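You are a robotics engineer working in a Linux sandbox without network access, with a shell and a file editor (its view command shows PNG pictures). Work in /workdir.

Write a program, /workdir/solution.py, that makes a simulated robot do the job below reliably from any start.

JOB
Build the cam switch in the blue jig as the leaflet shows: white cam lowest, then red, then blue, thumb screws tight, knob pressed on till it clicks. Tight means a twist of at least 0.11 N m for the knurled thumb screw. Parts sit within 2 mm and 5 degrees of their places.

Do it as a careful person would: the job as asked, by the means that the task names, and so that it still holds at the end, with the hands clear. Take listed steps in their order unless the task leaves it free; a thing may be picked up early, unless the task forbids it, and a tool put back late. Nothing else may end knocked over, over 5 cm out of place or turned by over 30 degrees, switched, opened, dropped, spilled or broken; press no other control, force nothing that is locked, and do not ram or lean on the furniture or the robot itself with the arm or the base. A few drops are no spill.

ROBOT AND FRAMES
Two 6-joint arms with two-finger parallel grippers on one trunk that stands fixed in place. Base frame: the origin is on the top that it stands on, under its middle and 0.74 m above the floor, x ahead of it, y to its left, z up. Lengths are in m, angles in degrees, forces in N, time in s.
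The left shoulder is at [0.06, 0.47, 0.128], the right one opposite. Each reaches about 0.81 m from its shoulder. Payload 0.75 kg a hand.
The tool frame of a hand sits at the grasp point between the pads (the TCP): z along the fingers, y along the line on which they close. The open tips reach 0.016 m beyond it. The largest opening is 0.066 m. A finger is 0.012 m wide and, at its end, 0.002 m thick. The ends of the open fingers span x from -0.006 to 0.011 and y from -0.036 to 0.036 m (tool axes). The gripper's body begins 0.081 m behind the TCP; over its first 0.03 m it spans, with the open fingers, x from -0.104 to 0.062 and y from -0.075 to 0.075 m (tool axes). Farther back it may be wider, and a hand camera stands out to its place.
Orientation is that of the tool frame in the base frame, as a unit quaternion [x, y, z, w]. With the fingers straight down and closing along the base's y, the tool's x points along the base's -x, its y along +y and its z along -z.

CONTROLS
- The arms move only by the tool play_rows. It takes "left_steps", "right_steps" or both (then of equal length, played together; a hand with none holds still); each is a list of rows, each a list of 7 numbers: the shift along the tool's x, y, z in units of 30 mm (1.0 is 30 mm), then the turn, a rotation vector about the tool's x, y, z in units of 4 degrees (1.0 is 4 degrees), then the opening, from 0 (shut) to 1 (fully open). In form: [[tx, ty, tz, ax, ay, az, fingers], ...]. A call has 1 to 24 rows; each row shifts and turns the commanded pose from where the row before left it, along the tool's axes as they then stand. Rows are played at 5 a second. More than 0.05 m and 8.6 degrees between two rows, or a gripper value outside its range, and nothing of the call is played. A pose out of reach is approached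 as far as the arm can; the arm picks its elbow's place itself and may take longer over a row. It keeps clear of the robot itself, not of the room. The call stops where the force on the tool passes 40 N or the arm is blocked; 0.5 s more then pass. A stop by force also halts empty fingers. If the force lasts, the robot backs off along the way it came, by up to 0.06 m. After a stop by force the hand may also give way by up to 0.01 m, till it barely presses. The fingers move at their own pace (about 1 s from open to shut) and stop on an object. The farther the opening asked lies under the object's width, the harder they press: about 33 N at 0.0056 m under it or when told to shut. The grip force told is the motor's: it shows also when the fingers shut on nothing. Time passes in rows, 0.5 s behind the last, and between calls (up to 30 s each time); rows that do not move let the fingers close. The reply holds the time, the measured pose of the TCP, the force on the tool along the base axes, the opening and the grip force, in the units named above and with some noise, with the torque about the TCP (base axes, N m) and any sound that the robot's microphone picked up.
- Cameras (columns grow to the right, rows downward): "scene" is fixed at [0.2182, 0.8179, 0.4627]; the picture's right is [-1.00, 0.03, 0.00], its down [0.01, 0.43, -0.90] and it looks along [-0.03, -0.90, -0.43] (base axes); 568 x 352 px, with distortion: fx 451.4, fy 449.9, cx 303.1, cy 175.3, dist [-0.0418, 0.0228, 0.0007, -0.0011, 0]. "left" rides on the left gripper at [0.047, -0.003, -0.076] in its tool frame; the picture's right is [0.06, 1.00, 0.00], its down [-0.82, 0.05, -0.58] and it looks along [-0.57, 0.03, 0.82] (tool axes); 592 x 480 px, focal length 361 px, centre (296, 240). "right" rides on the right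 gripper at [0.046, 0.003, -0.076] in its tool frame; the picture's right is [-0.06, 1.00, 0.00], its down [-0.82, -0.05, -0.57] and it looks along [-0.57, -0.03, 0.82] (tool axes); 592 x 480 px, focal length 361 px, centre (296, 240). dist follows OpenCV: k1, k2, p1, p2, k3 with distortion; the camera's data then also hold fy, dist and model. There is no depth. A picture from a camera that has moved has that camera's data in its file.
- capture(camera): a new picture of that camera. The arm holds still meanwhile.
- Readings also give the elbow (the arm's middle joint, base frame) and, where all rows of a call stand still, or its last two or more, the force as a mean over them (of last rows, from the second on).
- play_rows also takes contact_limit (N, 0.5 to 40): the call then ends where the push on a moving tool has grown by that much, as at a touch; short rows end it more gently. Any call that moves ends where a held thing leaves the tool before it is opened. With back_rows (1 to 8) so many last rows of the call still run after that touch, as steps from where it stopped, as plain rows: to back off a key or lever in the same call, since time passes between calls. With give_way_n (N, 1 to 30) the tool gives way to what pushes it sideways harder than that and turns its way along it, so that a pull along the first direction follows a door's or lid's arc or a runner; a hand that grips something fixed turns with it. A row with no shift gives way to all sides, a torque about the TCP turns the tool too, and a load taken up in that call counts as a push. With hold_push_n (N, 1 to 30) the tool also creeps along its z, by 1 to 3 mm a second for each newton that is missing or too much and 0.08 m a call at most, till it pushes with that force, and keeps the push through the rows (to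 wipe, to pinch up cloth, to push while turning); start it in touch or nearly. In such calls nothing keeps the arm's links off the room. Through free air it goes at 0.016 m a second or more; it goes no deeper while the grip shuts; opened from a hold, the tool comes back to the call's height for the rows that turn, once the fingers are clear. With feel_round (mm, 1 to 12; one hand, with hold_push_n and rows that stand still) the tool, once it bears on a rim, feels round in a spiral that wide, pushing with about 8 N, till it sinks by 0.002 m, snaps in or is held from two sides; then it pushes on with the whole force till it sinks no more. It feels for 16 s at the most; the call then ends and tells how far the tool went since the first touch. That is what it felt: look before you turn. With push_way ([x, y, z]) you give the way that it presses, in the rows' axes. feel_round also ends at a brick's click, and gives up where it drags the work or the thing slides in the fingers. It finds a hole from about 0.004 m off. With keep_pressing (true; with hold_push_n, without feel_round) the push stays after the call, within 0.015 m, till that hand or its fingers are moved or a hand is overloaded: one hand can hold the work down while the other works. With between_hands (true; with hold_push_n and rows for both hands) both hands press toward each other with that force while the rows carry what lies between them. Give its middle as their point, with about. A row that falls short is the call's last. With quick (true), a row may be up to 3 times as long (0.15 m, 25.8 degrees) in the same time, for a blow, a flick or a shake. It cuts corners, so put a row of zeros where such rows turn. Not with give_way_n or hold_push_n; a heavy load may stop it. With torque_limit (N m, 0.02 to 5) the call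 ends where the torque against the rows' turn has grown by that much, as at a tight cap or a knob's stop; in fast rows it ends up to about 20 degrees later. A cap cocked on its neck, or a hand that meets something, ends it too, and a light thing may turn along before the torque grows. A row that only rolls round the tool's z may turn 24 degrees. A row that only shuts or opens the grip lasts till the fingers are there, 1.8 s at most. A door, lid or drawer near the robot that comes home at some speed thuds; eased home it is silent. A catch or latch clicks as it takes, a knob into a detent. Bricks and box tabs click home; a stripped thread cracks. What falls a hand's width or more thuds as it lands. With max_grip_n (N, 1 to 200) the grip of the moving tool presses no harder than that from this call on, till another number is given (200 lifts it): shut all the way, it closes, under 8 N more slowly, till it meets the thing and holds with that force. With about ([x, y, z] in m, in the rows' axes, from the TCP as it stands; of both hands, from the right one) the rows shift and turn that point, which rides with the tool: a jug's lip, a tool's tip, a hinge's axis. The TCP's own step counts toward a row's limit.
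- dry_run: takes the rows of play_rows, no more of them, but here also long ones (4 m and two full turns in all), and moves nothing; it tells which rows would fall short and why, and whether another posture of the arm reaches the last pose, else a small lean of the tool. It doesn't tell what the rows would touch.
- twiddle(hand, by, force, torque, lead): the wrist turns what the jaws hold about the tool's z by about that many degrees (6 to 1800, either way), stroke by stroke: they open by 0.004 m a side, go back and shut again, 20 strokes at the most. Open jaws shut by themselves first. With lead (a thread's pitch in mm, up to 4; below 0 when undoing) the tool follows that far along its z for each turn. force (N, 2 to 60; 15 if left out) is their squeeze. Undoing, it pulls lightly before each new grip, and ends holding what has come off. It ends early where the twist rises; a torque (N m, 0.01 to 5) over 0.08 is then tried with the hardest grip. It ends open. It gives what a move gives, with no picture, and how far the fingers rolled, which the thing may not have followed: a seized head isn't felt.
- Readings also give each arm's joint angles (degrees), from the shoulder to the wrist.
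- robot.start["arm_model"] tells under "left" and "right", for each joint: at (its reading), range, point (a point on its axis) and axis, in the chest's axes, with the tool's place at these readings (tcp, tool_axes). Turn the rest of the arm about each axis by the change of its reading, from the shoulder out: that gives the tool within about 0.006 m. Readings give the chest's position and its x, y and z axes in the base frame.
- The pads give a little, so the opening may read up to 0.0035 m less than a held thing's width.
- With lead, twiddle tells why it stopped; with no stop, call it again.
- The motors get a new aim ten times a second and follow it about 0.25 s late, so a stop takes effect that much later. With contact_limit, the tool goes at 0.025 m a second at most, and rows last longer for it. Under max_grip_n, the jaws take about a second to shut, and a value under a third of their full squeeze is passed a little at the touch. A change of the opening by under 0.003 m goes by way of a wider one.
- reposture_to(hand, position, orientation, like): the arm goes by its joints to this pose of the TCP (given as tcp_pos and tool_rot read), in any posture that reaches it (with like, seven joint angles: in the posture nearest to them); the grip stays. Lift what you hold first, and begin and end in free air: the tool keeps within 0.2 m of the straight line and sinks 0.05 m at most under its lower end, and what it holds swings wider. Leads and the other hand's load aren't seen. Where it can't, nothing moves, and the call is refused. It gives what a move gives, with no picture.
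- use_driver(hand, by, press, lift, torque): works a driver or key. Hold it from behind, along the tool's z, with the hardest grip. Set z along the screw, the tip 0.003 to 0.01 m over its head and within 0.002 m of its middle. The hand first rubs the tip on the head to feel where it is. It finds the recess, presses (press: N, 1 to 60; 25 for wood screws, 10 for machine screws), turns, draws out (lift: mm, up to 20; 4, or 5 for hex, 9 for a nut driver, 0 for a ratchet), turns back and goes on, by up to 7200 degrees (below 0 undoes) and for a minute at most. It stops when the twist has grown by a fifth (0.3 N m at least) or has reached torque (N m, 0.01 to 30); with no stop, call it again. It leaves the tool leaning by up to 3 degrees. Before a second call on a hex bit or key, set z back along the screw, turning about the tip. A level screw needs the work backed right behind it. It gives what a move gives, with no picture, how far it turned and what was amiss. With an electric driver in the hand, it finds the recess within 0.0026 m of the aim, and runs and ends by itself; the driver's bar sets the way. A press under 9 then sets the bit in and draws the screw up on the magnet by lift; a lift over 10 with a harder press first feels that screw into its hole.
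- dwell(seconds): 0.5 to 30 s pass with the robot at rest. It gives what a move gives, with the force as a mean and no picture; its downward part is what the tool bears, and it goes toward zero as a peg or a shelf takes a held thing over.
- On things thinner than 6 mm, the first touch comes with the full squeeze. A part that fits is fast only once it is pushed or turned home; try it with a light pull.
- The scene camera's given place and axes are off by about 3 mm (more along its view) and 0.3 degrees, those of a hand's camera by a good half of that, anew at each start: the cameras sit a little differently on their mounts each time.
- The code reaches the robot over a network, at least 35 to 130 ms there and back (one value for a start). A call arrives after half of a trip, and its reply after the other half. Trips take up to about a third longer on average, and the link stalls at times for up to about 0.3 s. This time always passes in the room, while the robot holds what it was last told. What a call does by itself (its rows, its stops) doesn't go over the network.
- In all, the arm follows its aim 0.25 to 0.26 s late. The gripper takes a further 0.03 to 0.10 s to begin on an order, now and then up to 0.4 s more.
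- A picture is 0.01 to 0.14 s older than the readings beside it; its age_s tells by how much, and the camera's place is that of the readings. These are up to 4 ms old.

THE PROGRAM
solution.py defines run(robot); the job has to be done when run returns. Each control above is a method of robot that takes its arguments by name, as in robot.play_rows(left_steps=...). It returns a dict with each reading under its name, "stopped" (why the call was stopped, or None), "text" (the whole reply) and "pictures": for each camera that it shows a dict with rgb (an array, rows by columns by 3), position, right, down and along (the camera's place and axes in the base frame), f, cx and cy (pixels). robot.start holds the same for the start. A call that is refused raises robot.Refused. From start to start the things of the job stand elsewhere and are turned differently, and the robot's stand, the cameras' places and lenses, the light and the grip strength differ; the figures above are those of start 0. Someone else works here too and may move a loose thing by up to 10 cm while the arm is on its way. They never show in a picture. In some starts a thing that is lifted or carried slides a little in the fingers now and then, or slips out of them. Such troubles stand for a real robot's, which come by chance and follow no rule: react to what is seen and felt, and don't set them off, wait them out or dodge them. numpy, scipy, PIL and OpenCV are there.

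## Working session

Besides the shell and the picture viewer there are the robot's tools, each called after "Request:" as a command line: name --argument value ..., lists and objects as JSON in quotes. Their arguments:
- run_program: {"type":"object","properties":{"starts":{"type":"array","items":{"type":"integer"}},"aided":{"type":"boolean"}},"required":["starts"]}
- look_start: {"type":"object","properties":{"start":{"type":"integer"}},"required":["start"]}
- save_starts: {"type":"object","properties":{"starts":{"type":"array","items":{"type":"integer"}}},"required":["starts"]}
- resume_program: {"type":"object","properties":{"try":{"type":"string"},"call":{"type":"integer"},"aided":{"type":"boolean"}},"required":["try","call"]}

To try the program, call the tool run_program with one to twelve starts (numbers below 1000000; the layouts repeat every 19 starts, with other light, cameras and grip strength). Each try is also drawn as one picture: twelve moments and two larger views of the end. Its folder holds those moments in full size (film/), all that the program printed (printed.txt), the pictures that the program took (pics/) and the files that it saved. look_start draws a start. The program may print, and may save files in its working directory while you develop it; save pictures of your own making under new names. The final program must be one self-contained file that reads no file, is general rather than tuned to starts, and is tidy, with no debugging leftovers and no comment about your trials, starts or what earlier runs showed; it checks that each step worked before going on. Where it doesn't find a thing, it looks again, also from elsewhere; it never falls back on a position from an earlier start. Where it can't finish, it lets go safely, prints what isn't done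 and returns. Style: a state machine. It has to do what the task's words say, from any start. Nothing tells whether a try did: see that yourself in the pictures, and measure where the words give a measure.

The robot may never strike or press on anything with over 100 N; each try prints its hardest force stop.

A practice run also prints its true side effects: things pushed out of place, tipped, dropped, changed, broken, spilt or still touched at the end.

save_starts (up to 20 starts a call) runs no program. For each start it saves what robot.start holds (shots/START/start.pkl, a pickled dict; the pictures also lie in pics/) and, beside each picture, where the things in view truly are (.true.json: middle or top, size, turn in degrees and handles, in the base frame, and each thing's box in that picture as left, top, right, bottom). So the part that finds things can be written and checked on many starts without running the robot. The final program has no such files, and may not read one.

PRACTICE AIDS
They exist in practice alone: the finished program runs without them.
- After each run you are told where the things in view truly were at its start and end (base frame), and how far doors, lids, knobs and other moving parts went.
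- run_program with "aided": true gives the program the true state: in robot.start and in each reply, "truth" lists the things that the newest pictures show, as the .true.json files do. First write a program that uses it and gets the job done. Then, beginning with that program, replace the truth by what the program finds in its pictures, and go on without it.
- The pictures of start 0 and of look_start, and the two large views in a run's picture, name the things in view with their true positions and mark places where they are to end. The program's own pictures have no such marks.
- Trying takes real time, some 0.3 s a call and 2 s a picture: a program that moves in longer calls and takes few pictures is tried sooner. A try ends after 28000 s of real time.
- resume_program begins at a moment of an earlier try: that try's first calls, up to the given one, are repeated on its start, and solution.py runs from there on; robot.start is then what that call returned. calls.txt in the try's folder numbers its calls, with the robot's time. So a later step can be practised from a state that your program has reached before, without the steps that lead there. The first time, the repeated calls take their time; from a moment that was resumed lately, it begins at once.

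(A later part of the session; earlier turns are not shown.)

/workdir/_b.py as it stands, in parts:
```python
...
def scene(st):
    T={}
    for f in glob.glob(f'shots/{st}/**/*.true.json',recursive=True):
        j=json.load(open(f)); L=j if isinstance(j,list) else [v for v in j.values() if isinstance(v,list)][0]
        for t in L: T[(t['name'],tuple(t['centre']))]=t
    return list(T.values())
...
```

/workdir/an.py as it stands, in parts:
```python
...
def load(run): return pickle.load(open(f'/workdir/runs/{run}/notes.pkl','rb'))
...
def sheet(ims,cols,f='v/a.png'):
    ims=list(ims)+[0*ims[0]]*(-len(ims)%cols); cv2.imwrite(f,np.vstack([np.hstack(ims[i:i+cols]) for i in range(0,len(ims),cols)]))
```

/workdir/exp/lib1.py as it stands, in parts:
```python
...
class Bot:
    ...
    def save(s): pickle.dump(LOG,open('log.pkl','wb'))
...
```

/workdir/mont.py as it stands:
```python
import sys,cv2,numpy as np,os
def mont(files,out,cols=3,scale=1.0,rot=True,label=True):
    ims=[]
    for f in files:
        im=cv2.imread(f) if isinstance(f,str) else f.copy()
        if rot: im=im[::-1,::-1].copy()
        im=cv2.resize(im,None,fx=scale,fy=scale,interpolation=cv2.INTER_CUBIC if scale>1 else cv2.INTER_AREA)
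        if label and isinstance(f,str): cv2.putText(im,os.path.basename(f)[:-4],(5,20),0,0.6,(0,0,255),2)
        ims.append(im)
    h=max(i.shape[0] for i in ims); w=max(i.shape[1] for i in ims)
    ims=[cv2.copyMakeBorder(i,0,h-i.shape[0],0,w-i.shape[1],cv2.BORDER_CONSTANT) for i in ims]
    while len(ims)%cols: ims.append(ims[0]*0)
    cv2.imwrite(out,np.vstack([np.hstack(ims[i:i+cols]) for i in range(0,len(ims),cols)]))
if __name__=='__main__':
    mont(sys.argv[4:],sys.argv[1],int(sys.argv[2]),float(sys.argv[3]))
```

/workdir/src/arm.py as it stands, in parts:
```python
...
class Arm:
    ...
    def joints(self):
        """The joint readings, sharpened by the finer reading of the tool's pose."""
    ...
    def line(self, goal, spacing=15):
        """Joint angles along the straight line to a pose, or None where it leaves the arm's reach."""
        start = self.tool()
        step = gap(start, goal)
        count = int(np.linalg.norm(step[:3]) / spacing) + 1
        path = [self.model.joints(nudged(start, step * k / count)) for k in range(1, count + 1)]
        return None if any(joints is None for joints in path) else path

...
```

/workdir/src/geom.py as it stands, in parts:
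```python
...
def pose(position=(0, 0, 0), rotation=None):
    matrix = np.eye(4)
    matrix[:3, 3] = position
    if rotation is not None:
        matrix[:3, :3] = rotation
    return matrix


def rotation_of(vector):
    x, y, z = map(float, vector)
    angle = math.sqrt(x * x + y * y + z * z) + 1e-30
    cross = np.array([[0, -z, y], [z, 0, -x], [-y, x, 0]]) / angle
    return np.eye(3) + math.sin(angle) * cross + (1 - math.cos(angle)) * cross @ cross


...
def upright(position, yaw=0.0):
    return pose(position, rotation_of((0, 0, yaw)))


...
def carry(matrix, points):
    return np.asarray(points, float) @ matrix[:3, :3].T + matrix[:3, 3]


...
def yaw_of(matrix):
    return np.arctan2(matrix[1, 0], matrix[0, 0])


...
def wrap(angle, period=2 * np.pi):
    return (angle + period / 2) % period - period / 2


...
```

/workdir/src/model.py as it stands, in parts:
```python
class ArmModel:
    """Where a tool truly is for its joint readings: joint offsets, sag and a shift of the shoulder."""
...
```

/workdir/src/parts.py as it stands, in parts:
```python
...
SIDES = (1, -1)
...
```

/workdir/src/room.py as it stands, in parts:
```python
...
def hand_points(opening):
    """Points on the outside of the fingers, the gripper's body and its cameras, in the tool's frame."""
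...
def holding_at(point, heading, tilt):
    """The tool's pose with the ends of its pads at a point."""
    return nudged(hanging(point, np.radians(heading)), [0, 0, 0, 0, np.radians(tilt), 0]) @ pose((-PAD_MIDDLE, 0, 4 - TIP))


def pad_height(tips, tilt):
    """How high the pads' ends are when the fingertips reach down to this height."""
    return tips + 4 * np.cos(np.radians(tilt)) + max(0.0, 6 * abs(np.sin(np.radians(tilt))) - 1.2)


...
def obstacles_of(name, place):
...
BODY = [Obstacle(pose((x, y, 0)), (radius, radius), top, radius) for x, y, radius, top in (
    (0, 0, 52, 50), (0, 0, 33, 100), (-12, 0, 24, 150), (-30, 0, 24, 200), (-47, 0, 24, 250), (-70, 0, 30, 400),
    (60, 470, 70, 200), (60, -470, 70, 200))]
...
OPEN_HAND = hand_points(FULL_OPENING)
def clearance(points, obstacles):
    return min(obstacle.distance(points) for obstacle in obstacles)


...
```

```bash
cd /workdir && cat src/devtools.py build.py an.py ed.py st.py _b.py; sed -n 286,296p src/job.py
```

```text
import pickle, time, traceback, sys
NOTES=[]; VIEWS=[]; STATE=['',0]; CALLS=[]; SAVED=None
def note(*a): NOTES.append((STATE[0],STATE[1],len(CALLS),*a))
def note_view(arm,view):
    view.number=len(CALLS); note('view',arm.hand,view.joints,view.mount,arm.opening(),arm.model.errors.copy(),view.focal)
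def note_fit(view,what,members,fit,blockers,extra):
    nm={id(s):n for n,s in SHAPES.items()}
    note('fit',what,view.number,[(nm.get(id(s)),p) for s,p in members],fit.place,fit.score,fit.count,[(nm.get(id(s)),p) for s,p in blockers],extra)
def note_state(b,state):
    STATE[:]=state.__name__,len(b.bench.built); note('state',b.link.reading['time'],time.process_time())
    if state.__name__ in ('choose','give_up','finish'):
        note('map',b.bench.jig,[(t.name,t.pose,dict(t.votes)) for t in b.bench.things],list(b.bench.built),[(a.model.errors.copy(),a.lags.copy(),a.mount) for a in b.arms],b.bench.ground.depth.astype(np.float16) if not b.bench.built else None)
    if state.__name__=='choose' and not b.attempts:
        ms=[a.model for a in b.arms]; g=b.bench.ground
        note('saved',dict(sight=[(ms.index(s[0]),*s[1:]) for s in b.bench.calibration.sightings],jig=b.bench.jig,things=[(t.name,t.pose,dict(t.votes)) for t in b.bench.things],built=list(b.bench.built),
            arms=[(a.model.errors.copy(),a.lags.copy(),a.mount,a.aim,a.sure_of_aim,a.grip) for a in b.arms],ground=(np.packbits(g.green),np.packbits(g.covered))))
def restore(robot,S):
    Arm.measure_mount=lambda s,p:None; pics=robot.start.get('pictures') or {}
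    if pics: robot.start['pictures']={h:list(pics.values())[0] for h in ('left','right')}
    b=Builder(robot); B=b.bench; B.calibration.jig=S['jig']; B.built=S['built']
    B.calibration.sightings=[(b.arms[s[0]].model,*s[1:]) for s in S['sight']]
    for n,p,v in S['things']: t=Thing(n,p); t.votes=v; B.things.append(t)
    for a,s in zip(b.arms,S['arms']): a.model.errors,a.lags,a.mount,a.aim,a.sure_of_aim,a.grip=s
    B.ground.green,B.ground.covered=[np.unpackbits(x).reshape(280,200)>0 for x in S['ground']]
    b.survey=b.choose; b.run()
def note_plan(b):
    p=b.plan; note('plan',p.cost,p.arm.hand,p.thing.name,p.thing.pose,p.hold.taking,p.hold.width,p.opening,p.seat,p.hold.cost)
class Recorder:
    def __init__(s,robot): s.robot=robot; s.start=robot.start; s.Refused=robot.Refused
    def __getattr__(s,name):
        def call(**k):
            CALLS.append([name,k,None]); r=getattr(s.robot,name)(**k); CALLS[-1][2]={a:b for a,b in r.items() if a not in ('pictures',) and (a!='text' or name not in ('play_rows','capture'))}; return r
        return call
_run=run
def run(robot):
    try: restore(Recorder(robot),SAVED) if SAVED else _run(Recorder(robot))
    except Exception: print(traceback.format_exc()[-350:]); note('error',traceback.format_exc())
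    pickle.dump((NOTES,CALLS),open('notes.pkl','wb')); print(STATE)
def dev_end(b):
    B=b.bench; out=[]
    for k,s in list(enumerate(STEPS))[len(B.built):]:
        B.built=[(x.name,upright(x.seat)) for x in STEPS[:k]]; c=len(CALLS); t=time.process_time()
        p=b.first_feasible(b.plans(B.named(s.name)))
        if p is None: out.append(f'{s.name}:NONE{[t_.pose[:2,3].round().tolist() for t_ in B.named(s.name)]}/{len(CALLS)-c}')
        else:
            note('feas',k,p.cost,p.arm.hand,p.thing.pose,tuple(p.hold),len(CALLS)-c,time.process_time()-t); B.things.remove(p.thing)
            if p.cost>90 or len(CALLS)-c>30: out.append(f'{s.name}{p.thing.pose[:2,3].round().tolist()}:{p.cost:.0f}/{len(CALLS)-c}')
    print(*out); B.built=[]
    return None
"""build.py final | build.py LIMIT [resume RUN STEP] [extra code...]"""
import sys,pickle,base64,zlib
P=['geom','kin','model','track','parts','find','arm','room','bench','job']
s=''.join(open(f'/workdir/src/{p}.py').read() for p in P); A=sys.argv[1:]
if A[0]=='final':
    s=''.join(l for l in s.splitlines(True) if not l.rstrip().endswith('#dev'))
else:
    s+=open('/workdir/src/devtools.py').read()+f'LIMIT={A[0]}\n'
    if A[1:2]==['resume']:
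        N,C=pickle.load(open(f'/workdir/runs/{A[2]}/notes.pkl','rb')); n=[n for n in N if n[3]=='saved' and n[1]==int(A[3])][0]
        s+=f"import base64,zlib\nSAVED=pickle.loads(zlib.decompress(base64.b64decode({base64.b64encode(zlib.compress(pickle.dumps(n[4])))!r})))\n"; print('resume at call',n[2],C[n[2]-1][0]); A=A[3:]
    s+='\n'.join(A[1:])+'\n'
open('/workdir/solution.py','w').write(s); compile(s,'solution.py','exec'); print(len(s.splitlines()),'lines')

import symtable,builtins,ast
top=symtable.symtable(s,'s','exec'); known={x.get_name() for x in top.get_symbols() if x.is_assigned() or x.is_imported() or x.is_namespace()}|set(dir(builtins))
def walk(t):
    for x in t.get_symbols():
        if x.is_referenced() and x.is_global() and x.get_name() not in known: print('UNDEFINED',x.get_name(),'in',t.get_name())
    for c in t.get_children(): walk(c)
walk(top)
T=ast.parse(s); have={n.name for n in ast.walk(T) if isinstance(n,ast.FunctionDef)}|{n.attr for n in ast.walk(T) if isinstance(n,ast.Attribute) and isinstance(n.ctx,ast.Store)}|{n.id for n in ast.walk(T) if isinstance(n,ast.Name) and isinstance(n.ctx,ast.Store)}
for n in ast.walk(T):
    if isinstance(n,ast.Attribute) and ast.unparse(n.value) in ('self','arm','self.bench','self.plan.arm','plan.arm','view') and n.attr not in have|{'arm','number'}: print('NO ATTR',ast.unparse(n))
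"""an.py RUN [steps a-b] [-v]: timeline.   show(): overlays"""
import pickle,sys,glob,json,os
for f_ in ('geom','kin','model','track','parts','find','arm','room','bench','job'): exec(open(f'/workdir/src/{f_}.py').read())
s_=open('/workdir/pmodels.py').read(); exec(s_[s_.index('def loadpic'):])
from mont import mont
np.set_printoptions(linewidth=220,suppress=True,precision=1)
I=np.eye(4)
def note(*a): pass
def note_fit(*a): pass
def dq(s): return np.r_[s[:3],np.degrees(s[3:])]
def load(run): return pickle.load(open(f'/workdir/runs/{run}/notes.pkl','rb'))
def pic_file(run,N,number):
    fs=sorted((f for f in glob.glob(f'/workdir/runs/{run}/pics/*.png') if not os.path.basename(f).startswith('000')),key=lambda f:int(os.path.basename(f).split('_')[0]))
    return fs[[n[2] for n in N if n[3]=='view'].index(number)]
def view_of(run,N,number):
    e=[n for n in N if n[3]=='view' and n[2]==number][0]; hand,q,M,op,err,f=e[4:10]
    m=ArmModel(1 if hand=='left' else -1); m.errors=err; fn=pic_file(run,N,number)
    d=json.load(open(fn[:-4]+'.json')); d['rgb']=cv2.imread(fn)[...,::-1]; v=View(d,m,q,M,op); v.number=number; return v
def render(run,N,number,out=480,full=False,only=None,w=None):
    v=view_of(run,N,number); F=[n for n in N if n[3]=='fit' and n[5]==number and (only is None or n[4] in only)]; px=[]; c=np.array([296,240.]); ww=592
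    for n in F:
        p,t,_=visible_edges(v,[(SHAPES[a],b) for a,b in n[6]],n[7],[(SHAPES[a],b) for a,b in n[10]]); px.append(v.project(carry(n[7],p)))
        if n[4] in ('held','placed','screw') and len(p) and not full: c=(px[-1].min(0)+px[-1].max(0))/2; ww=w or max(220,(px[-1].max(0)-px[-1].min(0)).max()+60)
    s=-out/ww; M=np.array([[s,0,out/2-s*c[0]],[0,s,out/2-s*c[1]]])
    im=cv2.warpAffine(v.rgb[...,::-1],M,(out,out),flags=cv2.INTER_CUBIC); im=(255*(im/255.)**0.7).astype(np.uint8)
    for n,p in zip(F,px):
        col={'held':(255,0,255),'placed':(255,0,255),'stack':(0,255,255)}.get(n[4],(0,128,255))
        for q in (p*s+M[:,2])[::1 if ww<400 else 2]: cv2.circle(im,(int(q[0]*16),int(q[1]*16)),10,col,-1,cv2.LINE_AA,4)
    cv2.putText(im,f'{run[4:]} #{number} '+' '.join(f'{n[4][:5]} {n[8]:.2f}' for n in F[:3]),(4,16),0,.5,(0,0,255),1,cv2.LINE_AA)
    return im
def timeline(run,lo=0,hi=99,verbose=False):
    N,C=load(run); line=''
    for n in N:
        st,k,c,w=n[:4]; a=n[4:]
        if not lo<=k<=hi: continue
        if w=='state': print(line); line=f'[{k} {st} t{a[0]:.0f} c{c}]'
        elif w=='fit':
            if a[0] in ('held','stack','placed','screw'): line+=f' #{a[1]}{a[0]} {a[4]:.2f}/{a[5]:.0f}'+(f'{dq(a[7])}' if a[0]!='stack' or verbose else '')
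        elif w=='plan': line+=f' cost {a[0]:.1f} {a[1]} {a[2]} at {a[3][:2,3].round()} tilt {np.degrees(np.arccos(-a[4][2,2])):.0f} w{a[5]} o{a[6]}'
        elif w=='settle':
            line+=f' s{a[1]}{dq(a[2]) if verbose else round(float(np.linalg.norm(a[2][:2])),1)}' if verbose else f' s{np.linalg.norm(a[2][:2]):.1f}'+(f'@{a[3]:.0f}' if len(a)>3 and a[1]==0 else '')
        elif w=='align': line+=f' AL{dq(a[0])}'
        elif w=='sink': line+=f' sink{a[1]:.1f}>{a[2][2]:.1f}F{a[3][2]:.0f}'
        elif w=='grip': line+=f' grip {a[0]:.1f} {a[1]} {dq(a[2])}'
        elif w=='keyed': line+=f' key{np.round(np.array(a[1])*100)}'
        elif w in ('view','lag','step','map','saved'): pass
        elif w=='mount': line+=f' mount {a[1]:.2f}{dq(a[2])[:3]}'
        else: line+=f' {w} '+' '.join(f'{x:.1f}' if isinstance(x,float) else str(x) for x in a)
    print(line)
if __name__=='__main__':
    r=(sys.argv[2] if len(sys.argv)>2 else '0-99').split('-'); timeline(sys.argv[1],int(r[0]),int(r[-1]),'-v' in sys.argv)
def crop(v,members,place,out=260,w=None,text='',blockers=()):
    p,_,_=visible_edges(v,members,place,blockers); px=v.project(carry(place,p))
    c=(px.min(0)+px.max(0))/2 if len(p) else v.project(place[:3,3]); ww=w or (px.max(0)-px.min(0)).max()+50; s=-out/ww
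    M=np.array([[s,0,out/2-s*c[0]],[0,s,out/2-s*c[1]]]); im=cv2.warpAffine(v.rgb[...,::-1],M,(out,out),flags=cv2.INTER_CUBIC)
    for q in px*s+M[:,2]: cv2.circle(im,(int(q[0]*16),int(q[1]*16)),14,(255,0,255),-1,cv2.LINE_AA,4)
    cv2.putText(im,text,(3,14),0,.45,(0,0,255),1,cv2.LINE_AA); return im
def sheet(ims,cols,f='v/a.png'):
    ims=list(ims)+[0*ims[0]]*(-len(ims)%cols); cv2.imwrite(f,np.vstack([np.hstack(ims[i:i+cols]) for i in range(0,len(ims),cols)]))
def sub(f,a,b):
    f='/workdir/src/'+f+'.py'; s=open(f).read(); assert a in s,(f,a[:70]); assert s.count(a)==1,('many',a[:70]); open(f,'w').write(s.replace(a,b))
def cut(f,a,b,new):
    """replace from marker a up to (not including) marker b"""
    f='/workdir/src/'+f+'.py'; s=open(f).read(); i=s.index(a); j=s.index(b,i+1) if b else len(s); open(f,'w').write(s[:i]+new+s[j:])
"""st.py RUN: per-step summary over all starts of a run"""
from an import *
from collections import defaultdict
D=defaultdict(lambda:defaultdict(list)); odd=[]
for r in sorted(glob.glob(f'runs/{sys.argv[1]}_start*')):
    r=r[5:]
    try: N,C=load(r)
    except Exception: continue
    for n in N:
        if n[1]>=len(STEPS): continue
        nm=STEPS[n[1]].name.split()[-1]; d=D[nm]
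        if n[3]=='fit':
            if n[4]=='near': d['near'].append(np.r_[100*n[8],dq(n[11])[[0,1,2,5]]])
            if n[4]=='held' and n[0]=='grasp': d['held0'].append(np.r_[100*n[8],dq(n[11])[[0,2,4]]])
            if n[4]=='held' and n[0] in('bring','align'): d['held'].append([100*n[8],np.linalg.norm(n[11][:3])])
            if n[4]=='stack' and n[0] in('bring','align'): d['stack'].append(np.r_[100*n[8],n[9],dq(n[11])[[0,1,2]]])
            if n[4]=='placed': d['placed'].append(np.r_[100*n[8],dq(n[11])[[0,1,2,5]]])
        if n[3]=='inserted': d['ins'].append([n[4]-n[5]])
        if n[3]=='grip': d['grip'].append([n[4]])
        if n[3]=='doubt' and n[0]!='insert': odd.append(f'{r[9:]}/{n[1]}{n[0][:2]} {n[4]:.2f} {n[5]:.2f} {dq(n[6])[[0,2,4]]}')
f=lambda x:f'{x:.0f}' if abs(x)>=10 else f'{x:.1f}'
for nm,d in D.items():
    print(nm.upper(),' | '.join(f'{k}({len(v)}) '+' '.join(f'{f(a)}..{f(b)}' for a,b in zip(np.min(v,0),np.max(v,0))) for k,v in d.items()))
print('doubts',len(odd),'; '.join(odd[:int(sys.argv[2]) if len(sys.argv)>2 else 12]))
from an import *
import re
def scene(st):
    T={}
    for f in glob.glob(f'shots/{st}/**/*.true.json',recursive=True):
        j=json.load(open(f)); L=j if isinstance(j,list) else [v for v in j.values() if isinstance(v,list)][0]
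        for t in L: T[(t['name'],tuple(t['centre']))]=t
    return list(T.values())
if __name__=='__main__':
  for st in (9,4,17,14):
    print(st,[(t['name'][-9:],[round(1000*x) for x in t['centre'][:2]],t['yaw']) for t in scene(st) if np.hypot(*t['centre'][:2])<0.2])
            self.bench.take_in(view)
        self.bench.add_screws()
        return self.choose

    def seek(self):
        """Looks for the part that is due: round where it was last, then all over the table."""
        self.sought, name = True, self.step.name
        spots = sorted(SPOTS, key=lambda spot: np.linalg.norm(spot - self.last_seen))
        for spot, turn in [(self.last_seen * (1, 1, 0), turn) for turn in (0, 55, -55)] + [(spot, 0) for spot in spots]:
            view = self.view_of(spot, turn)
            if view is not None:
```

```bash
cd /workdir && ls runs/020_start13 runs/020_start13/film | head -50; sed -n 36,50p runs/020_start13/calls.txt | cut -c1-400; cat runs/020_start13/printed.txt | tail -5; python -c "
from _b import *
print([(t['name'][-12:],[round(1000*x) for x in t['centre']],t['yaw']) for t in scene(13)])
"
```

```text
runs/020_start13:
calls.txt
film
film.png
notes.pkl
pics
printed.txt
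solution.py

runs/020_start13/film:
00_0s.png
01_13s.png
02_25s.png
03_38s.png
04_49s.png
05_63s.png
06_78s.png
07_127s.png
08_142s.png
09_151s.png
10_172s.png
11_191s.png
36 63.2 s play_rows
37 64.0 s play_rows
38 64.1 s capture
39 64.7 s dry_run
40 67.3 s play_rows
41 67.4 s capture
42 68.0 s dry_run
43 70.5 s play_rows
44 72.3 s play_rows
45 73.2 s reposture_to
46 73.3 s dry_run
47 77.7 s play_rows
48 107.8 s dry_run
49 108.1 s dry_run
50 108.4 s dry_run
  File "solution.py", line 1912, in run
    pickle.dump((NOTES,CALLS),open('notes.pkl','wb')); print(STATE)
    ~~~~~~~~~~~^^^^^^^^^^^^^^^^^^^^^^^^^^^^^^^^^^^^^^
_pickle.PicklingError: Can't pickle <class '<run_path>.Hold'>: import of module '<run_path>' failed
[('switch foot', [66, 110, 14], -77.0), ('contact deck', [40, 208, 12], -93.0), ('white cam', [136, 76, 13], -93.0), ('ntact bridge', [-15, 84, 7], -90.0), ('ntact bridge', [213, -3, 7], -77.0), ('contact deck', [142, 357, 12], -104.0), ('red cam', [37, -95, 13], -103.0), ('ntact bridge', [162, -4, 7], -70.0), ('ntact bridge', [95, -22, 7], -76.0), ('contact deck', [225, 192, 12], -105.0), ('blue cam', [110, -75, 13], 12.0), ('ntact bridge', [159, -47, 7], -80.0), ('ntact bridge', [99, -168, 7], -98.0), ('tent housing', [-2, 337, 10], -101.0), ('star wheel', [23, -220, 20], -42.0), ('front plate', [239, 374, 7], -116.0)]
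```

```bash
cd /workdir && python -c "
from mont import mont
import cv2,numpy as np
ims=[cv2.imread(f'runs/020_start13/film/{f}') for f in ('00_0s.png','05_63s.png','06_78s.png','11_191s.png')]
print(ims[0].shape)
cv2.imwrite('v/a.png',np.vstack([np.hstack(ims[:2]),np.hstack(ims[2:])]))
"; ls shots/13 shots/13/pics; cat runs/020_start13/printed.txt | head
```

```text
(400, 640, 3)
shots/13:
pics
start.pkl

shots/13/pics:
000_left.json
000_left.png
000_left.true.json
000_right.json
000_right.png
000_right.true.json
000_scene.json
000_scene.png
000_scene.true.json

Traceback (most recent call last):
  File "solution.py", line 1912, in run
    pickle.dump((NOTES,CALLS),open('notes.pkl','wb')); print(STATE)
    ~~~~~~~~~~~^^^^^^^^^^^^^^^^^^^^^^^^^^^^^^^^^^^^^^
_pickle.PicklingError: Can't pickle <class '<run_path>.Hold'>: import of module '<run_path>' failed
```

View /workdir/v/a.png

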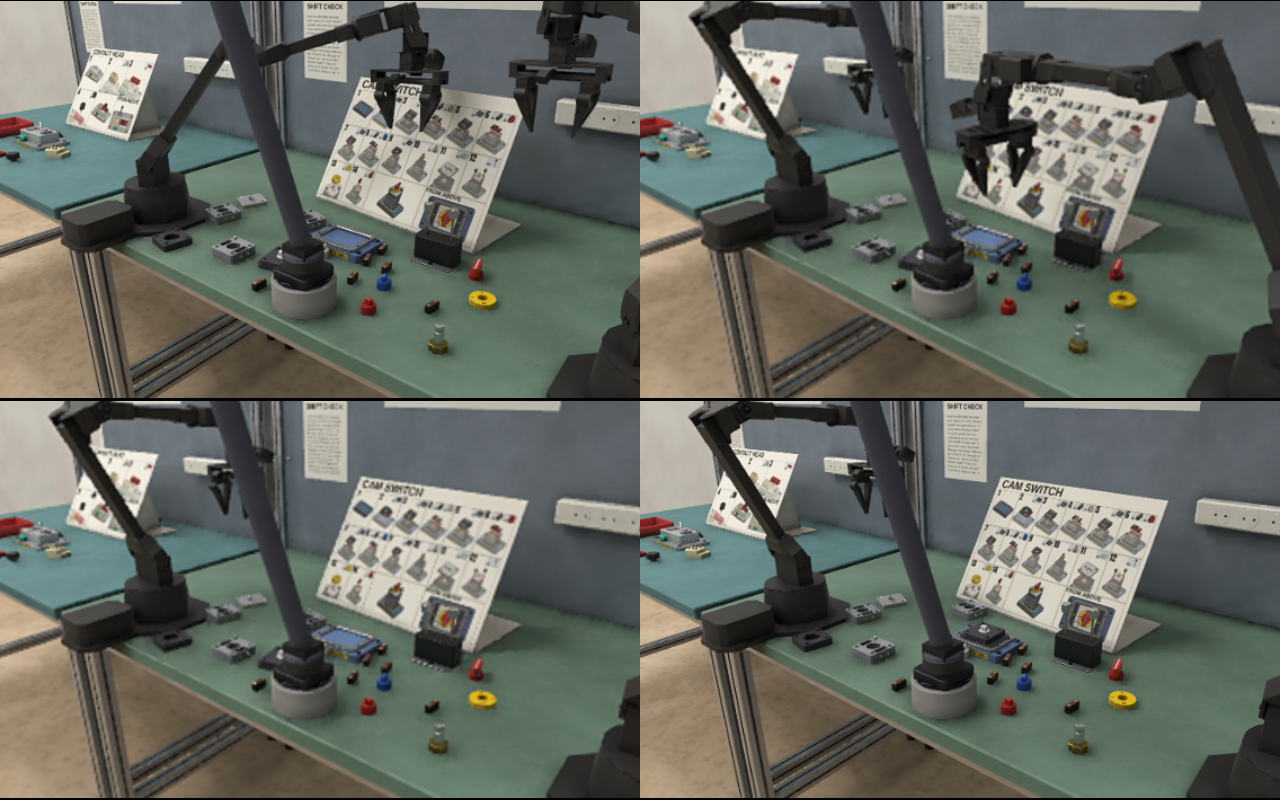

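```bash
cd /workdir && export OMP_NUM_THREADS=1; ls runs | tr '\n' ' '; grep -l -i leaflet shots/*/pics/*.true.json | head -3; python - <<'E'
import json,glob
names=set()
for f in glob.glob('shots/*/pics/*.true.json'):
    j=json.load(open(f)); L=j if isinstance(j,list) else [v for v in j.values() if isinstance(v,list)][0]
    names|={t['name'] for t in L}
print(names)
E
```

```text
002_start1 003_start10 004_start10 005_start0 005_start10 006_start0 007_start10 008_start10 009_start0 009_start1 009_start10 009_start11 009_start13 009_start2 009_start3 009_start4 009_start5 009_start6 009_start7 009_start8 010_start0 011_start0 012_start3 013_start0 013_start12 013_start14 013_start18 013_start3 013_start9 014_start0 014_start12 014_start14 014_start18 014_start3 014_start9 015_start13 015_start4 015_start9 016_start0 016_start12 016_start14 016_start15 016_start16 016_start3 017_start0 017_start12 017_start14 017_start16 017_start3 017_start5 018_start0 018_start12 018_start16 018_start3 018_start5 019_start5 020_start10 020_start13 020_start4 020_start9 {'detent housing', 'front plate', 'dial ring', 'contact deck', 'red cam', 'white cam', 'contact bridge', 'switch foot', 'blue cam', 'star wheel', 'bar knob', 'knurled thumb screw'}
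```

```bash
cd /workdir && export OMP_NUM_THREADS=1; cat > _a.py <<'E'
from an import *
ims=[]
for r in ('016_start15','017_start14','018_start0','018_start16','018_start12','018_start3','018_start5','014_start18'):
    N,C=load(r); S=[n for n in N if n[3]=='saved']
    if not S:
        print(r,'none'); continue
    S=S[0][4]; g,c=[np.unpackbits(x).reshape(280,200)>0 for x in S['ground']]
    im=np.zeros((280,200,3),np.uint8); im[g]=(0,110,0); im[c&~g]=(255,255,255)
    for n,p,v in S['things']: cv2.circle(im,tuple(((p[:2,3]+(350,700))/5).astype(int)),2,(0,0,255),-1)
    cv2.circle(im,(70,140),10,(255,0,0),1)
    for x in (300,400,500): cv2.line(im,((x+350)//5,0),((x+350)//5,279),(0,200,200),1)
    im=cv2.resize(im[::-1],None,fx=1.5,fy=1.5,interpolation=cv2.INTER_NEAREST); cv2.putText(im,r,(2,14),0,.5,(255,255,0)); ims.append(im)
sheet(ims,4)
E
python _a.py
```

```text
016_start15 none
014_start18 none
```

View /workdir/v/a.png

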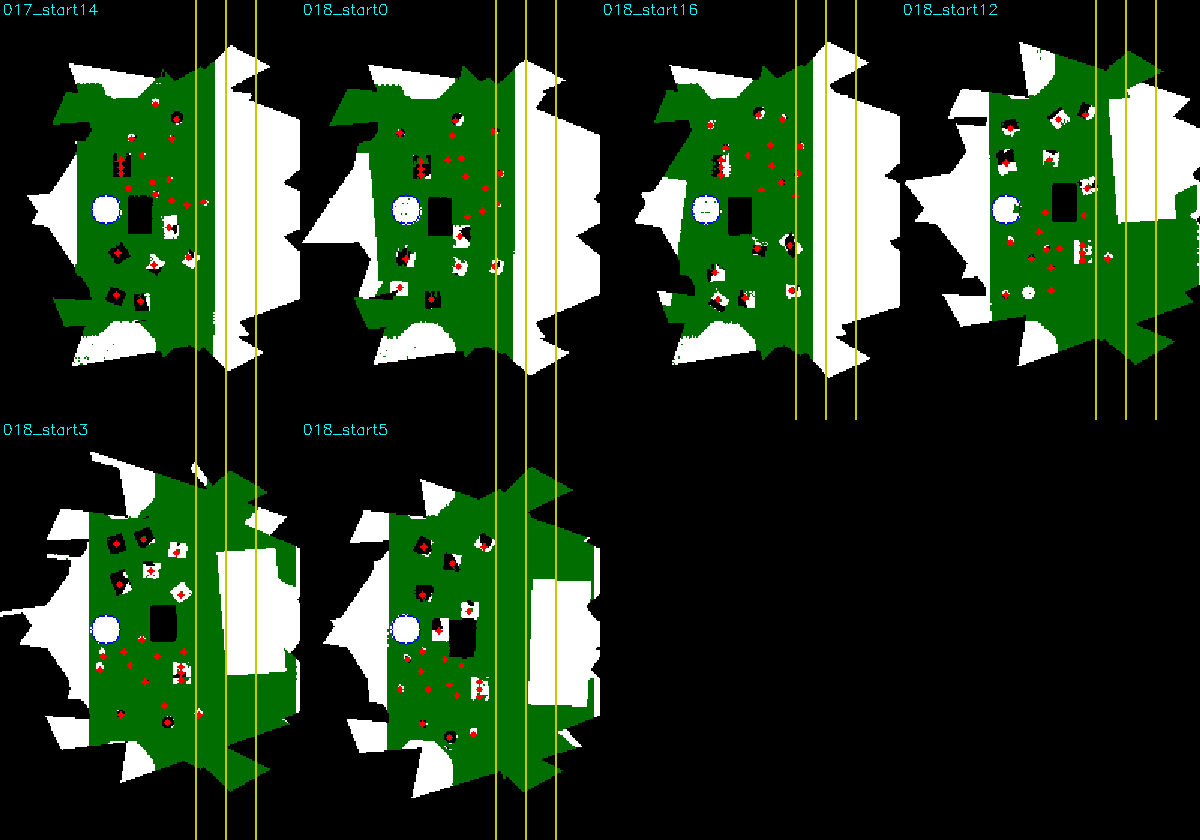

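```bash
cd /workdir && export OMP_NUM_THREADS=1; sed -n '/def dev_probe\|probe/,$p' runs/015_start4/solution.py | tail -40 | cut -c1-220; python - <<'E'
import pickle
P=pickle.load(open('/workdir/runs/015_start4/probe.pkl','rb')); print(len(P)); print(P[5][:5],P[5][6])
E
```

```text
    pickle.dump(out,open('probe.pkl','wb'))
420
(np.int64(66), np.float64(0.8719280080016465), np.float64(0.3816521973202285), np.float64(0.7853981633974483), np.int64(40)) left hand would fall short: row 4 (row 4: the arm would meet the robot's body; short by 0.062 m and 0.0 degrees; no clear posture reaches the last pose from here)
```

```bash
cd /workdir && export OMP_NUM_THREADS=1; grep -n -B16 "probe.pkl" runs/015_start4/solution.py | cut -c1-260; cat > _a.py <<'E'
from an import *
import re
from collections import Counter
for st in (4,9,13):
    P=pickle.load(open(f'/workdir/runs/015_start{st}/probe.pkl','rb'))
    print(st,len(P),Counter(re.sub(r'[0-9.]+','#',p[6])[:130] for p in P).most_common(8))
    print(np.percentile(np.degrees([p[1] for p in P]),[0,50,100]),np.percentile(np.degrees([p[2] for p in P]),[0,50,100]),set(np.degrees([p[3] for p in P]).round()),set(int(p[4]) for p in P))
E
python _a.py
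```

```text
879-        return done
880-import pickle,re
881-def note(*a): pass
882-def run(robot):
883-    link=Link(robot); arm=Arm(link,'left'); arm.regain_aim(); out=[]
884-    rng=np.random.default_rng(int(abs(arm.mount).sum()*1e6)%100000)
885-    for i in range(420):
886-        a=np.radians(rng.uniform(20,110)); d=np.array([np.cos(a),np.sin(a),0])
887-        arm.grip=rng.choice([0,20,36,66]); h=np.radians(-90+rng.uniform(-140,140)); t=np.radians(rng.choice([0,0,15,-15,30,-30,45,-45])); z=rng.choice([24,24,24,40,70,110])
888-        mk=lambda p:nudged(hanging(p,h),[0,0,0,0,t,0])
889-        P=[mk(d*230+(0,0,150)),mk(d*230+(0,0,z)),mk(d*20+(0,0,z))]
890-        mid=nudged(arm.aim,gap(arm.aim,P[0])/2)
891-        try: r=robot.dry_run(left_steps=arm.rows([mid]+P))
892-        except robot.Refused as e: r={'text':'refused '+str(e)}
893-        if i<2: print({k:v for k,v in r.items() if k!='pictures'})
894-        out.append((arm.grip,a,h,t,z,P,r['text']))
895:    pickle.dump(out,open('probe.pkl','wb'))
4 420 [("left hand would fall short: row # (row #: the arm would meet the robot's body; short by # m and # degrees; no clear posture reache", 326), ('left hand would fall short: row #, #, # (row #: joint # at its end (# is at the shoulder); short by # m and # degrees; no clear po', 82), ('left hand would fall short: row #, #, # (row #: the arm would meet the other arm; short by # m and # degrees; no clear posture rea', 7), ('every row is in reach', 4), ("left hand would fall short: row #, # (row #: the arm can't take that pose from this posture; short by # m and # degrees; no clear ", 1)]
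[ 20.   70.1 110. ] [-229.7  -93.7   49.8] {np.float64(0.0), np.float64(-30.0), np.float64(45.0), np.float64(15.0), np.float64(-15.0), np.float64(-45.0), np.float64(30.0)} {40, 24, 110, 70}
9 420 [("left hand would fall short: row # (row #: the arm would meet the robot's body; short by # m and # degrees; no clear posture reache", 347), ('left hand would fall short: row #, #, # (row #: joint # at its end (# is at the shoulder); short by # m and # degrees; no clear po', 67), ('every row is in reach', 3), ('left hand would fall short: row #, # (row #: joint # at its end (# is at the shoulder); short by # m and # degrees; no clear postu', 2), ("left hand would fall short: row #, # (row #: the arm can't take that pose from this posture; short by # m and # degrees; no clear ", 1)]
[ 20.   66.3 109.8] [-229.5  -90.3   49.8] {np.float64(0.0), np.float64(-30.0), np.float64(45.0), np.float64(15.0), np.float64(-15.0), np.float64(-45.0), np.float64(30.0)} {24, 70, 40, 110}
13 420 [("left hand would fall short: row # (row #: the arm would meet the robot's body; short by # m and # degrees; no clear posture reache", 350), ('left hand would fall short: row #, #, # (row #: joint # at its end (# is at the shoulder); short by # m and # degrees; no clear po', 66), ('left hand would fall short: row #, # (row #: joint # at its end (# is at the shoulder); short by # m and # degrees; no clear postu', 2), ('every row is in reach', 1), ('left hand would fall short: row # (row #: joint #, # at its end (# is at the shoulder); short by # m and # degrees; no clear postu', 1)]
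[ 20.3  67.6 109.8] [-230.   -86.3   49.7] {np.float64(0.0), np.float64(-30.0), np.float64(45.0), np.float64(15.0), np.float64(-15.0), np.float64(-45.0), np.float64(30.0)} {24, 70, 40, 110}
```

```bash
cd /workdir && export OMP_NUM_THREADS=1; cat > _a.py <<'E'
from an import *
import re
D=[]
for st in (4,9,13):
    for g,a,h,t,z,P,txt in pickle.load(open(f'/workdir/runs/015_start{st}/probe.pkl','rb')):
        m=re.match(r"left hand would fall short: row 4 \(row 4: the arm would meet the robot's body; short by ([0-9.]+) m",txt)
        if m:
            r=20+1000*float(m[1]); T=P[2].copy(); T[:2,3]=r*np.array([np.cos(a),np.sin(a)])
            D.append((st,r,np.degrees(a),np.degrees(wrap(h-a-np.pi)),np.degrees(t),z,T,clearance(carry(T,OPEN_HAND),BODY)))
pickle.dump(D,open('exp/limit.pkl','wb'))
c=np.array([d[7] for d in D]); print(len(D),np.percentile(c,[0,5,25,50,75,95,100]))
for st in (4,9,13): print(st,np.percentile([d[7] for d in D if d[0]==st],[0,5,25,50,75,95,100]))
for z in (24,40,70,110): print('z',z,np.percentile([d[7] for d in D if d[5]==z],[0,5,25,50,75,95,100]))
for t in (-45,-30,-15,0,15,30): print('t',t,np.percentile([d[7] for d in D if round(d[4])==t],[0,5,25,50,75,95,100]))
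L=sorted((d for d in D if d[5]==24),key=lambda d:d[1])[:45]
for d in L: print(d[0],np.round(d[1:5]),round(d[7]))
E
python _a.py
```

```text
1023 [-29.6 -17.9  -7.4  -2.4   1.6   4.2  36.7]
4 [-29.6 -21.8  -7.3  -2.2   1.6   4.3  28.2]
9 [-28.  -15.8  -7.4  -2.5   1.9   4.1  36.7]
13 [-29.1 -16.4  -7.3  -2.6   1.3   3.9  25.5]
z 24 [-28.  -16.   -6.6  -0.6   2.4   4.6  28.2]
z 40 [-28.5 -20.4  -7.2  -0.    2.    3.8  25.5]
z 70 [-29.1 -23.1  -9.4  -3.9   0.    1.8  36.7]
z 110 [-29.6 -20.1  -9.7  -5.2  -2.5   1.   34.8]
t -45 [-27.7 -11.5  -5.3  -0.1   2.2  25.3  36.7]
t -30 [-26.7 -12.9  -5.7  -1.3   2.6   6.3  11.1]
t -15 [-18.7 -13.8  -7.9  -4.2   1.4   4.5   9.7]
t 0 [-27.7 -19.6  -8.3  -2.5   1.2   3.2   4.4]
t 15 [-28.  -21.7  -7.3  -3.9   0.9   3.1   5.8]
t 30 [-29.6 -27.2  -8.9  -4.    0.5   3.4   4.3]
9 [ 48.  45.   2. -30.] -9
13 [ 49.  42.  -1. -30.] -7
9 [ 50.  29.   4. -30.] -5
13 [ 50.  88.  -4. -45.] -6
4 [ 51.  67.  -7. -45.] -7
13 [ 53.  44. 177.  15.] -2
9 [ 54.  35.  10. -30.] -5
13 [ 54. 107.  10. -45.] -7
4 [ 55.  26. 179.  15.] 1
4 [ 56.  62.  13. -30.] -7
9 [ 56.  95.  10. -45.] -5
13 [ 56.  78.  -9. -30.] -11
13 [ 56.  74.   9. -45.] -4
13 [ 56. 108. -11. -45.] -5
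9 [  57.   27. -175.   45.] -4
13 [ 57.  81. -12. -45.] -5
4 [ 58.  77. -16. -45.] -7
4 [ 58.  85. -10. -30.] -12
9 [ 58.  50.  15. -45.] -7
4 [ 59.  81. -18. -45.] -7
13 [  59.   34. -170.   30.] -4
13 [  59.   42. -172.   45.] -5
9 [ 60.  30. -16. -30.] -3
9 [ 60.  58. -18. -45.] -6
9 [ 61. 102. -18. -45.] -6
13 [ 62.  95.  17. -30.] -9
13 [  62.   38. -169.   45.] -5
13 [ 62.  26. 167.  15.] -1
4 [ 63.  98.  13. -30.] -8
4 [ 63.  42.  21. -30.] -5
4 [ 63. 110.  17. -45.] -4
13 [ 63.  39.  21. -45.] -6
13 [ 63.  31.  20. -30.] -3
4 [ 64.  38. 169.  15.] 2
9 [ 64.  59.  21. -30.] -5
4 [  66.   31. -168.   45.] -2
4 [  66.   32. -165.   30.] -2
4 [ 66.  26. 166.  15.] 2
13 [ 66.  26. 160.  30.] -5
13 [ 66.  89. -24. -45.] -6
4 [ 67.  45. 163.  45.] -4
9 [ 67. 105.  16. -30.] -6
9 [ 67.  73. -27. -45.] -6
4 [ 69.  59. -26. -30.] -2
4 [ 69.  91.  23. -45.] -2
```

```bash
cd /workdir && export OMP_NUM_THREADS=1; python _b.py; python - <<'E'
from an import *
for r in ('020_start9','014_start9','017_start14','018_start0','018_start16'):
    try: N,C=load(r)
    except Exception as e: print(r,e); continue
    m=[n for n in N if n[3]=='map'][0]; print(r,m[4][:2,3],np.degrees(yaw_of(m[4])),[(n,p[:2,3].round().tolist(),round(np.degrees(yaw_of(p)))) for n,p,v in m[5] if n in('holder','screw')])
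E
```

```text
9 [('tact deck', [129, -139], 60.0)]
4 [('white cam', [151, 54], 108.0), ('ct bridge', [159, 110], 103.0), ('ct bridge', [44, 63], 82.0), ('tact deck', [14, -142], 99.0)]
17 [('ct bridge', [103, 90], 49.0), ('ct bridge', [150, 57], 85.0), ('ct bridge', [45, 82], 109.0), ('ct bridge', [153, 90], 89.0)]
14 [('red cam', [163, 52], 60.0), ('ct bridge', [72, 70], 110.0), ('tact deck', [40, -146], 124.0), ('ct bridge', [151, 94], 87.0)]
020_start9 Ran out of input
014_start9 [110.1 -21.1] 90.01312865692218 [('holder', [50.0, 142.0], 90), ('screw', [50.0, 166.0], 90), ('screw', [50.0, 118.0], 90)]
017_start14 [113.5 -19.8] 89.88595213039541 [('holder', [54.0, 144.0], 90), ('screw', [54.0, 168.0], 90), ('screw', [54.0, 120.0], 90)]
018_start0 [112.2 -23.6] 89.90115702383028 [('holder', [52.0, 140.0], 90), ('screw', [52.0, 164.0], 90), ('screw', [52.0, 116.0], 90)]
018_start16 [111.7 -20.6] 90.06277685882652 [('holder', [52.0, 143.0], 90), ('screw', [52.0, 167.0], 90), ('screw', [52.0, 119.0], 90)]
```

```bash
cd /workdir && export OMP_NUM_THREADS=1; cat > _a.py <<'E'
from an import *
N,C=load('014_start9'); m=[n for n in N if n[3]=='map'][0]
print([(n,p[:2,3].round().tolist(),round(np.degrees(yaw_of(p)))) for n,p,v in m[5] if n=='bridge'])
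jig=m[4]; H=[p for n,p,v in m[5] if n=='holder'][0]
def search(xy,yaw,H,stack=0,rolls=(0,)):
    obs=obstacles_of('holder',H)+[o for s in SIDES for o in obstacles_of('screw',H@pose((24*s,0,3)))]+obstacles_of('jig',jig)
    B=upright((*xy,0),np.radians(yaw)); out=[]; A=ArmModel(1)
    for gh,w,sk,lee in ((0,24,(-15,0,15),(-3.5,0,3.5)),(90,10,(-35,-25,-12,0,12,25,35),(-9,0,9))):
      for flip,s,off,t,r in product((0,180),sk,lee,range(-45,31,5),rolls):
        h=gh+flip; pt=carry(upright((0,0,0),np.radians(h)),(-off,0,pad_height(6,t)))
        T=B@pose(pt)@pose((0,0,0),rotation_of(Z*np.radians(h+s))@rotation_of(X*np.radians(r))@rotation_of(-Z*np.radians(h+s)))@pose(-pt)@holding_at(pt,h+s,t)
        c=clearance(carry(T,OPEN_HAND),BODY)
        if c<-14: continue
        q=A.joints(T)
        if q is None: continue
        op=w+7+(24 if w==10 else 10)*abs(np.sin(np.radians(s)))*0.5
        out.append((c,clearance(carry(T,hand_points(op)),obs),w,wrap(yaw+h+s,360),s,off,t,r,np.degrees(q[5])))
    out=np.array(out); out=out[np.argsort(-out[:,0])]; best=-99
    for o in out:
        if o[1]>best+0.5 and o[1]>-8: print(o.round(0)); best=o[1]
import sys
for xy,yaw in (((25,66),[round(np.degrees(yaw_of(p))) for n,p,v in m[5] if n=='bridge' and p[1,3]<75 and p[0,3]<40][0]),((44,63),82),((45,82),109)):
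    print(xy,yaw,'body room w heading skew off tilt rolllean q5'); search(xy,yaw,H)
E
time python _a.py
```

```text
[('bridge', [225.0, 172.0], 73), ('bridge', [160.0, 126.0], 68), ('bridge', [268.0, 113.0], 87), ('bridge', [123.0, 166.0], 106), ('bridge', [23.0, 67.0], 118), ('bridge', [237.0, 77.0], 61)]
(25, 66) 118 body room w heading skew off tilt rolllean q5
[  25.   -5.   10.   63.   35.   -9.   20.    0. -137.]
[  10.   -4.   10.   53.   25.    0.   20.    0. -124.]
[   7.   -4.   10. -117.   35.   -9.  -40.    0.  109.]
[   3.   -2.   10.   53.   25.    0.   10.    0. -139.]
[   1.    3.   10.   53.   25.    9.   10.    0. -141.]
[  -1.    5.   10.   53.   25.    0.    5.    0. -144.]
[ -6.   7.  24. 103. -15.  -4.  -5.   0. 163.]
[ -8.   7.  24. -77. -15.   4.   0.   0. -18.]
[ -10.    8.   10.   40.   12.    0.  -10.    0. -142.]
[-10.  10.  24. -77. -15.   0.   0.   0. -18.]
[ -10.   12.   10.   40.   12.   -9.  -15.    0. -143.]
[ -11.   16.   10.   40.   12.   -9.  -20.    0. -145.]
(44, 63) 82 body room w heading skew off tilt rolllean q5
[  22.   -5.   24.   67.  -15.   -4.   20.    0. -141.]
[  16.    0.   10. -153.   35.    9.  -45.    0.  125.]
[  10.    3.   10. -163.   25.    9.  -45.    0.  127.]
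[  -4.    4.   10. -176.   12.    0.  -30.    0.  117.]
[  -7.    5.   10.   27.   35.    0.  -10.    0. -128.]
[  -8.   11.   10.   27.   35.    0.  -15.    0. -131.]
[ -14.   12.   10.   27.   35.    0.  -20.    0. -134.]
(45, 82) 109 body room w heading skew off tilt rolllean q5
[ 25.  -7.  24.  94. -15.  -4.  15.   0. 170.]
[  24.   -6.   10.   54.   35.    9.   15.    0. -131.]
[  22.   -6.   10.   44.   25.    9.   15.    0. -119.]
[  19.   -5.   10. -173.  -12.    9.  -45.    0.  132.]
[  16.   -5.   10.   54.   35.    9.   10.    0. -138.]
[  9.  -3.  10. 164. -35.   9. -45.   0. 139.]
[   2.   -3.   10.   44.   25.    9.    0.    0. -137.]
[  1.  -1.  10. 164. -35.   0. -45.   0. 138.]
[  -3.    2.   10.   44.   25.    9.   -5.    0. -141.]
[  -7.    3.   10.   54.   35.    9.   -5.    0. -150.]
[  -7.    5.   10.   44.   25.    9.  -10.    0. -144.]
[ -10.    7.   10.   44.   25.    9.  -15.    0. -146.]
[ -11.    8.   10.   44.   25.    9.  -20.    0. -148.]
real	0m7.319s
user	0m7.229s
sys	0m0.088s
```

```bash
cd /workdir && export OMP_NUM_THREADS=1; cat > _c.py <<'E'
from an import *
from scipy.optimize import least_squares
D=[d for d in pickle.load(open('exp/limit.pkl','rb'))]
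T=np.array([d[6] for d in D]); R=T[:,:3,:3]; t=T[:,:3,3]
names='r1 h1 r2 h2 px ps pr | fx0 fx1 fy | rx0 rx1 ry rz0 rz1 | sx1 sy sz0 sz1 | bx0 bx1 by bz0 bz1 | wr'.replace('|','').split()
p0=np.array([56,54,32,100,30,-.34,20, -30,28,22, -33,30,75,-110,-80, 62,10,-95,-72, -104,-55,25,-135,-88, 35.])
sg=np.array([6,6,6,15,8,.05,5, 8,8,8, 10,10,10,10,6, 8,8,10,8, 10,15,10,15,12, 10.])
def boxd(P,lo,hi):
    o=np.maximum(lo-P,P-hi); return np.linalg.norm(np.maximum(o,0),axis=-1)+np.minimum(o.max(-1),0)
def parts(p,R=R,t=t):
    r1,h1,r2,h2,px,ps,pr,fx0,fx1,fy,rx0,rx1,ry,rz0,rz1,sx1,sy,sz0,sz1,bx0,bx1,by,bz0,bz1,wr=p
    z=np.arange(70,330,8.); pole=np.c_[px+ps*z,0*z,z]; a=np.arange(32)*np.pi/16
    ring=lambda r,h:np.c_[r*np.cos(a),r*np.sin(a),h+0*a]
    loc=lambda P:np.einsum('nji,nkj->nki',R,P[None]-t[:,None])
    L=loc(pole); Q=loc(np.vstack([ring(r2,h2),ring(r1,h1)]))
    out=[]
    for lo,hi in (((rx0,-ry,rz0),(rx1,ry,rz1)),((20,-sy,sz0),(sx1,sy,sz1)),((bx0,-by,bz0),(bx1,by,bz1)),((-wr,-wr,-200),(wr,wr,-110))):
        lo,hi=np.array(lo),np.array(hi); out+=[boxd(L,lo,hi).min(1)-pr,boxd(Q,lo,hi).min(1)]
    F=[]
    for zz in np.linspace(17,-78,20):
        x0,x1,y0,y1=(np.interp(zz,(-60,-35,17),e) for e in ((fx0,fx0*.67,-3),(fx1,fx1*.7,9),(4,4,0),(fy,fy,2)))
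        F+=[(x,s*(33+y),zz) for x in (x0,x1) for y in (y0,y1) for s in SIDES]
    W=np.einsum('nij,kj->nki',R,np.array(F))+t[:,None]; rr=np.hypot(W[...,0],W[...,1])
    for r,h in ((r1,h1),(r2,h2)):
        s,o=rr-r,W[...,2]-h; out.append((np.hypot(np.maximum(s,0),np.maximum(o,0))+np.minimum(np.maximum(s,o),0)).min(1))
    return np.array(out)
if __name__=='__main__':
    f=lambda p:np.r_[parts(p).min(0),2*(p-p0)/sg]
    s=least_squares(f,p0,x_scale=sg,loss='soft_l1',f_scale=1.5,max_nfev=25,diff_step=1e-3)
    print(dict(zip(names,s.x.round(2).tolist()))); d=parts(s.x); print(np.percentile(d.min(0),[0,2,10,25,50,75,90,98,100]),np.bincount(d.argmin(0)))
    np.save('exp/planner.npy',s.x)
E
time python _c.py
```

```text
{'r1': 52.25, 'h1': 51.86, 'r2': 31.41, 'h2': 98.1, 'px': 32.54, 'ps': -0.35, 'pr': 19.06, 'fx0': -29.99, 'fx1': 27.3, 'fy': 26.13, 'rx0': -23.51, 'rx1': 22.15, 'ry': 76.01, 'rz0': -98.11, 'rz1': -81.07, 'sx1': 61.97, 'sy': 9.35, 'sz0': -100.86, 'sz1': -75.57, 'bx0': -109.32, 'bx1': -62.38, 'by': 21.32, 'bz0': -136.97, 'bz1': -95.49, 'wr': 24.36}
[-8.  -5.5 -2.8 -1.1  0.   1.2  2.5  4.7  9.4] [ 96  39  31  13 146  69  22   0 475 132]
real	0m53.706s
user	0m50.562s
sys	0m3.088s
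```

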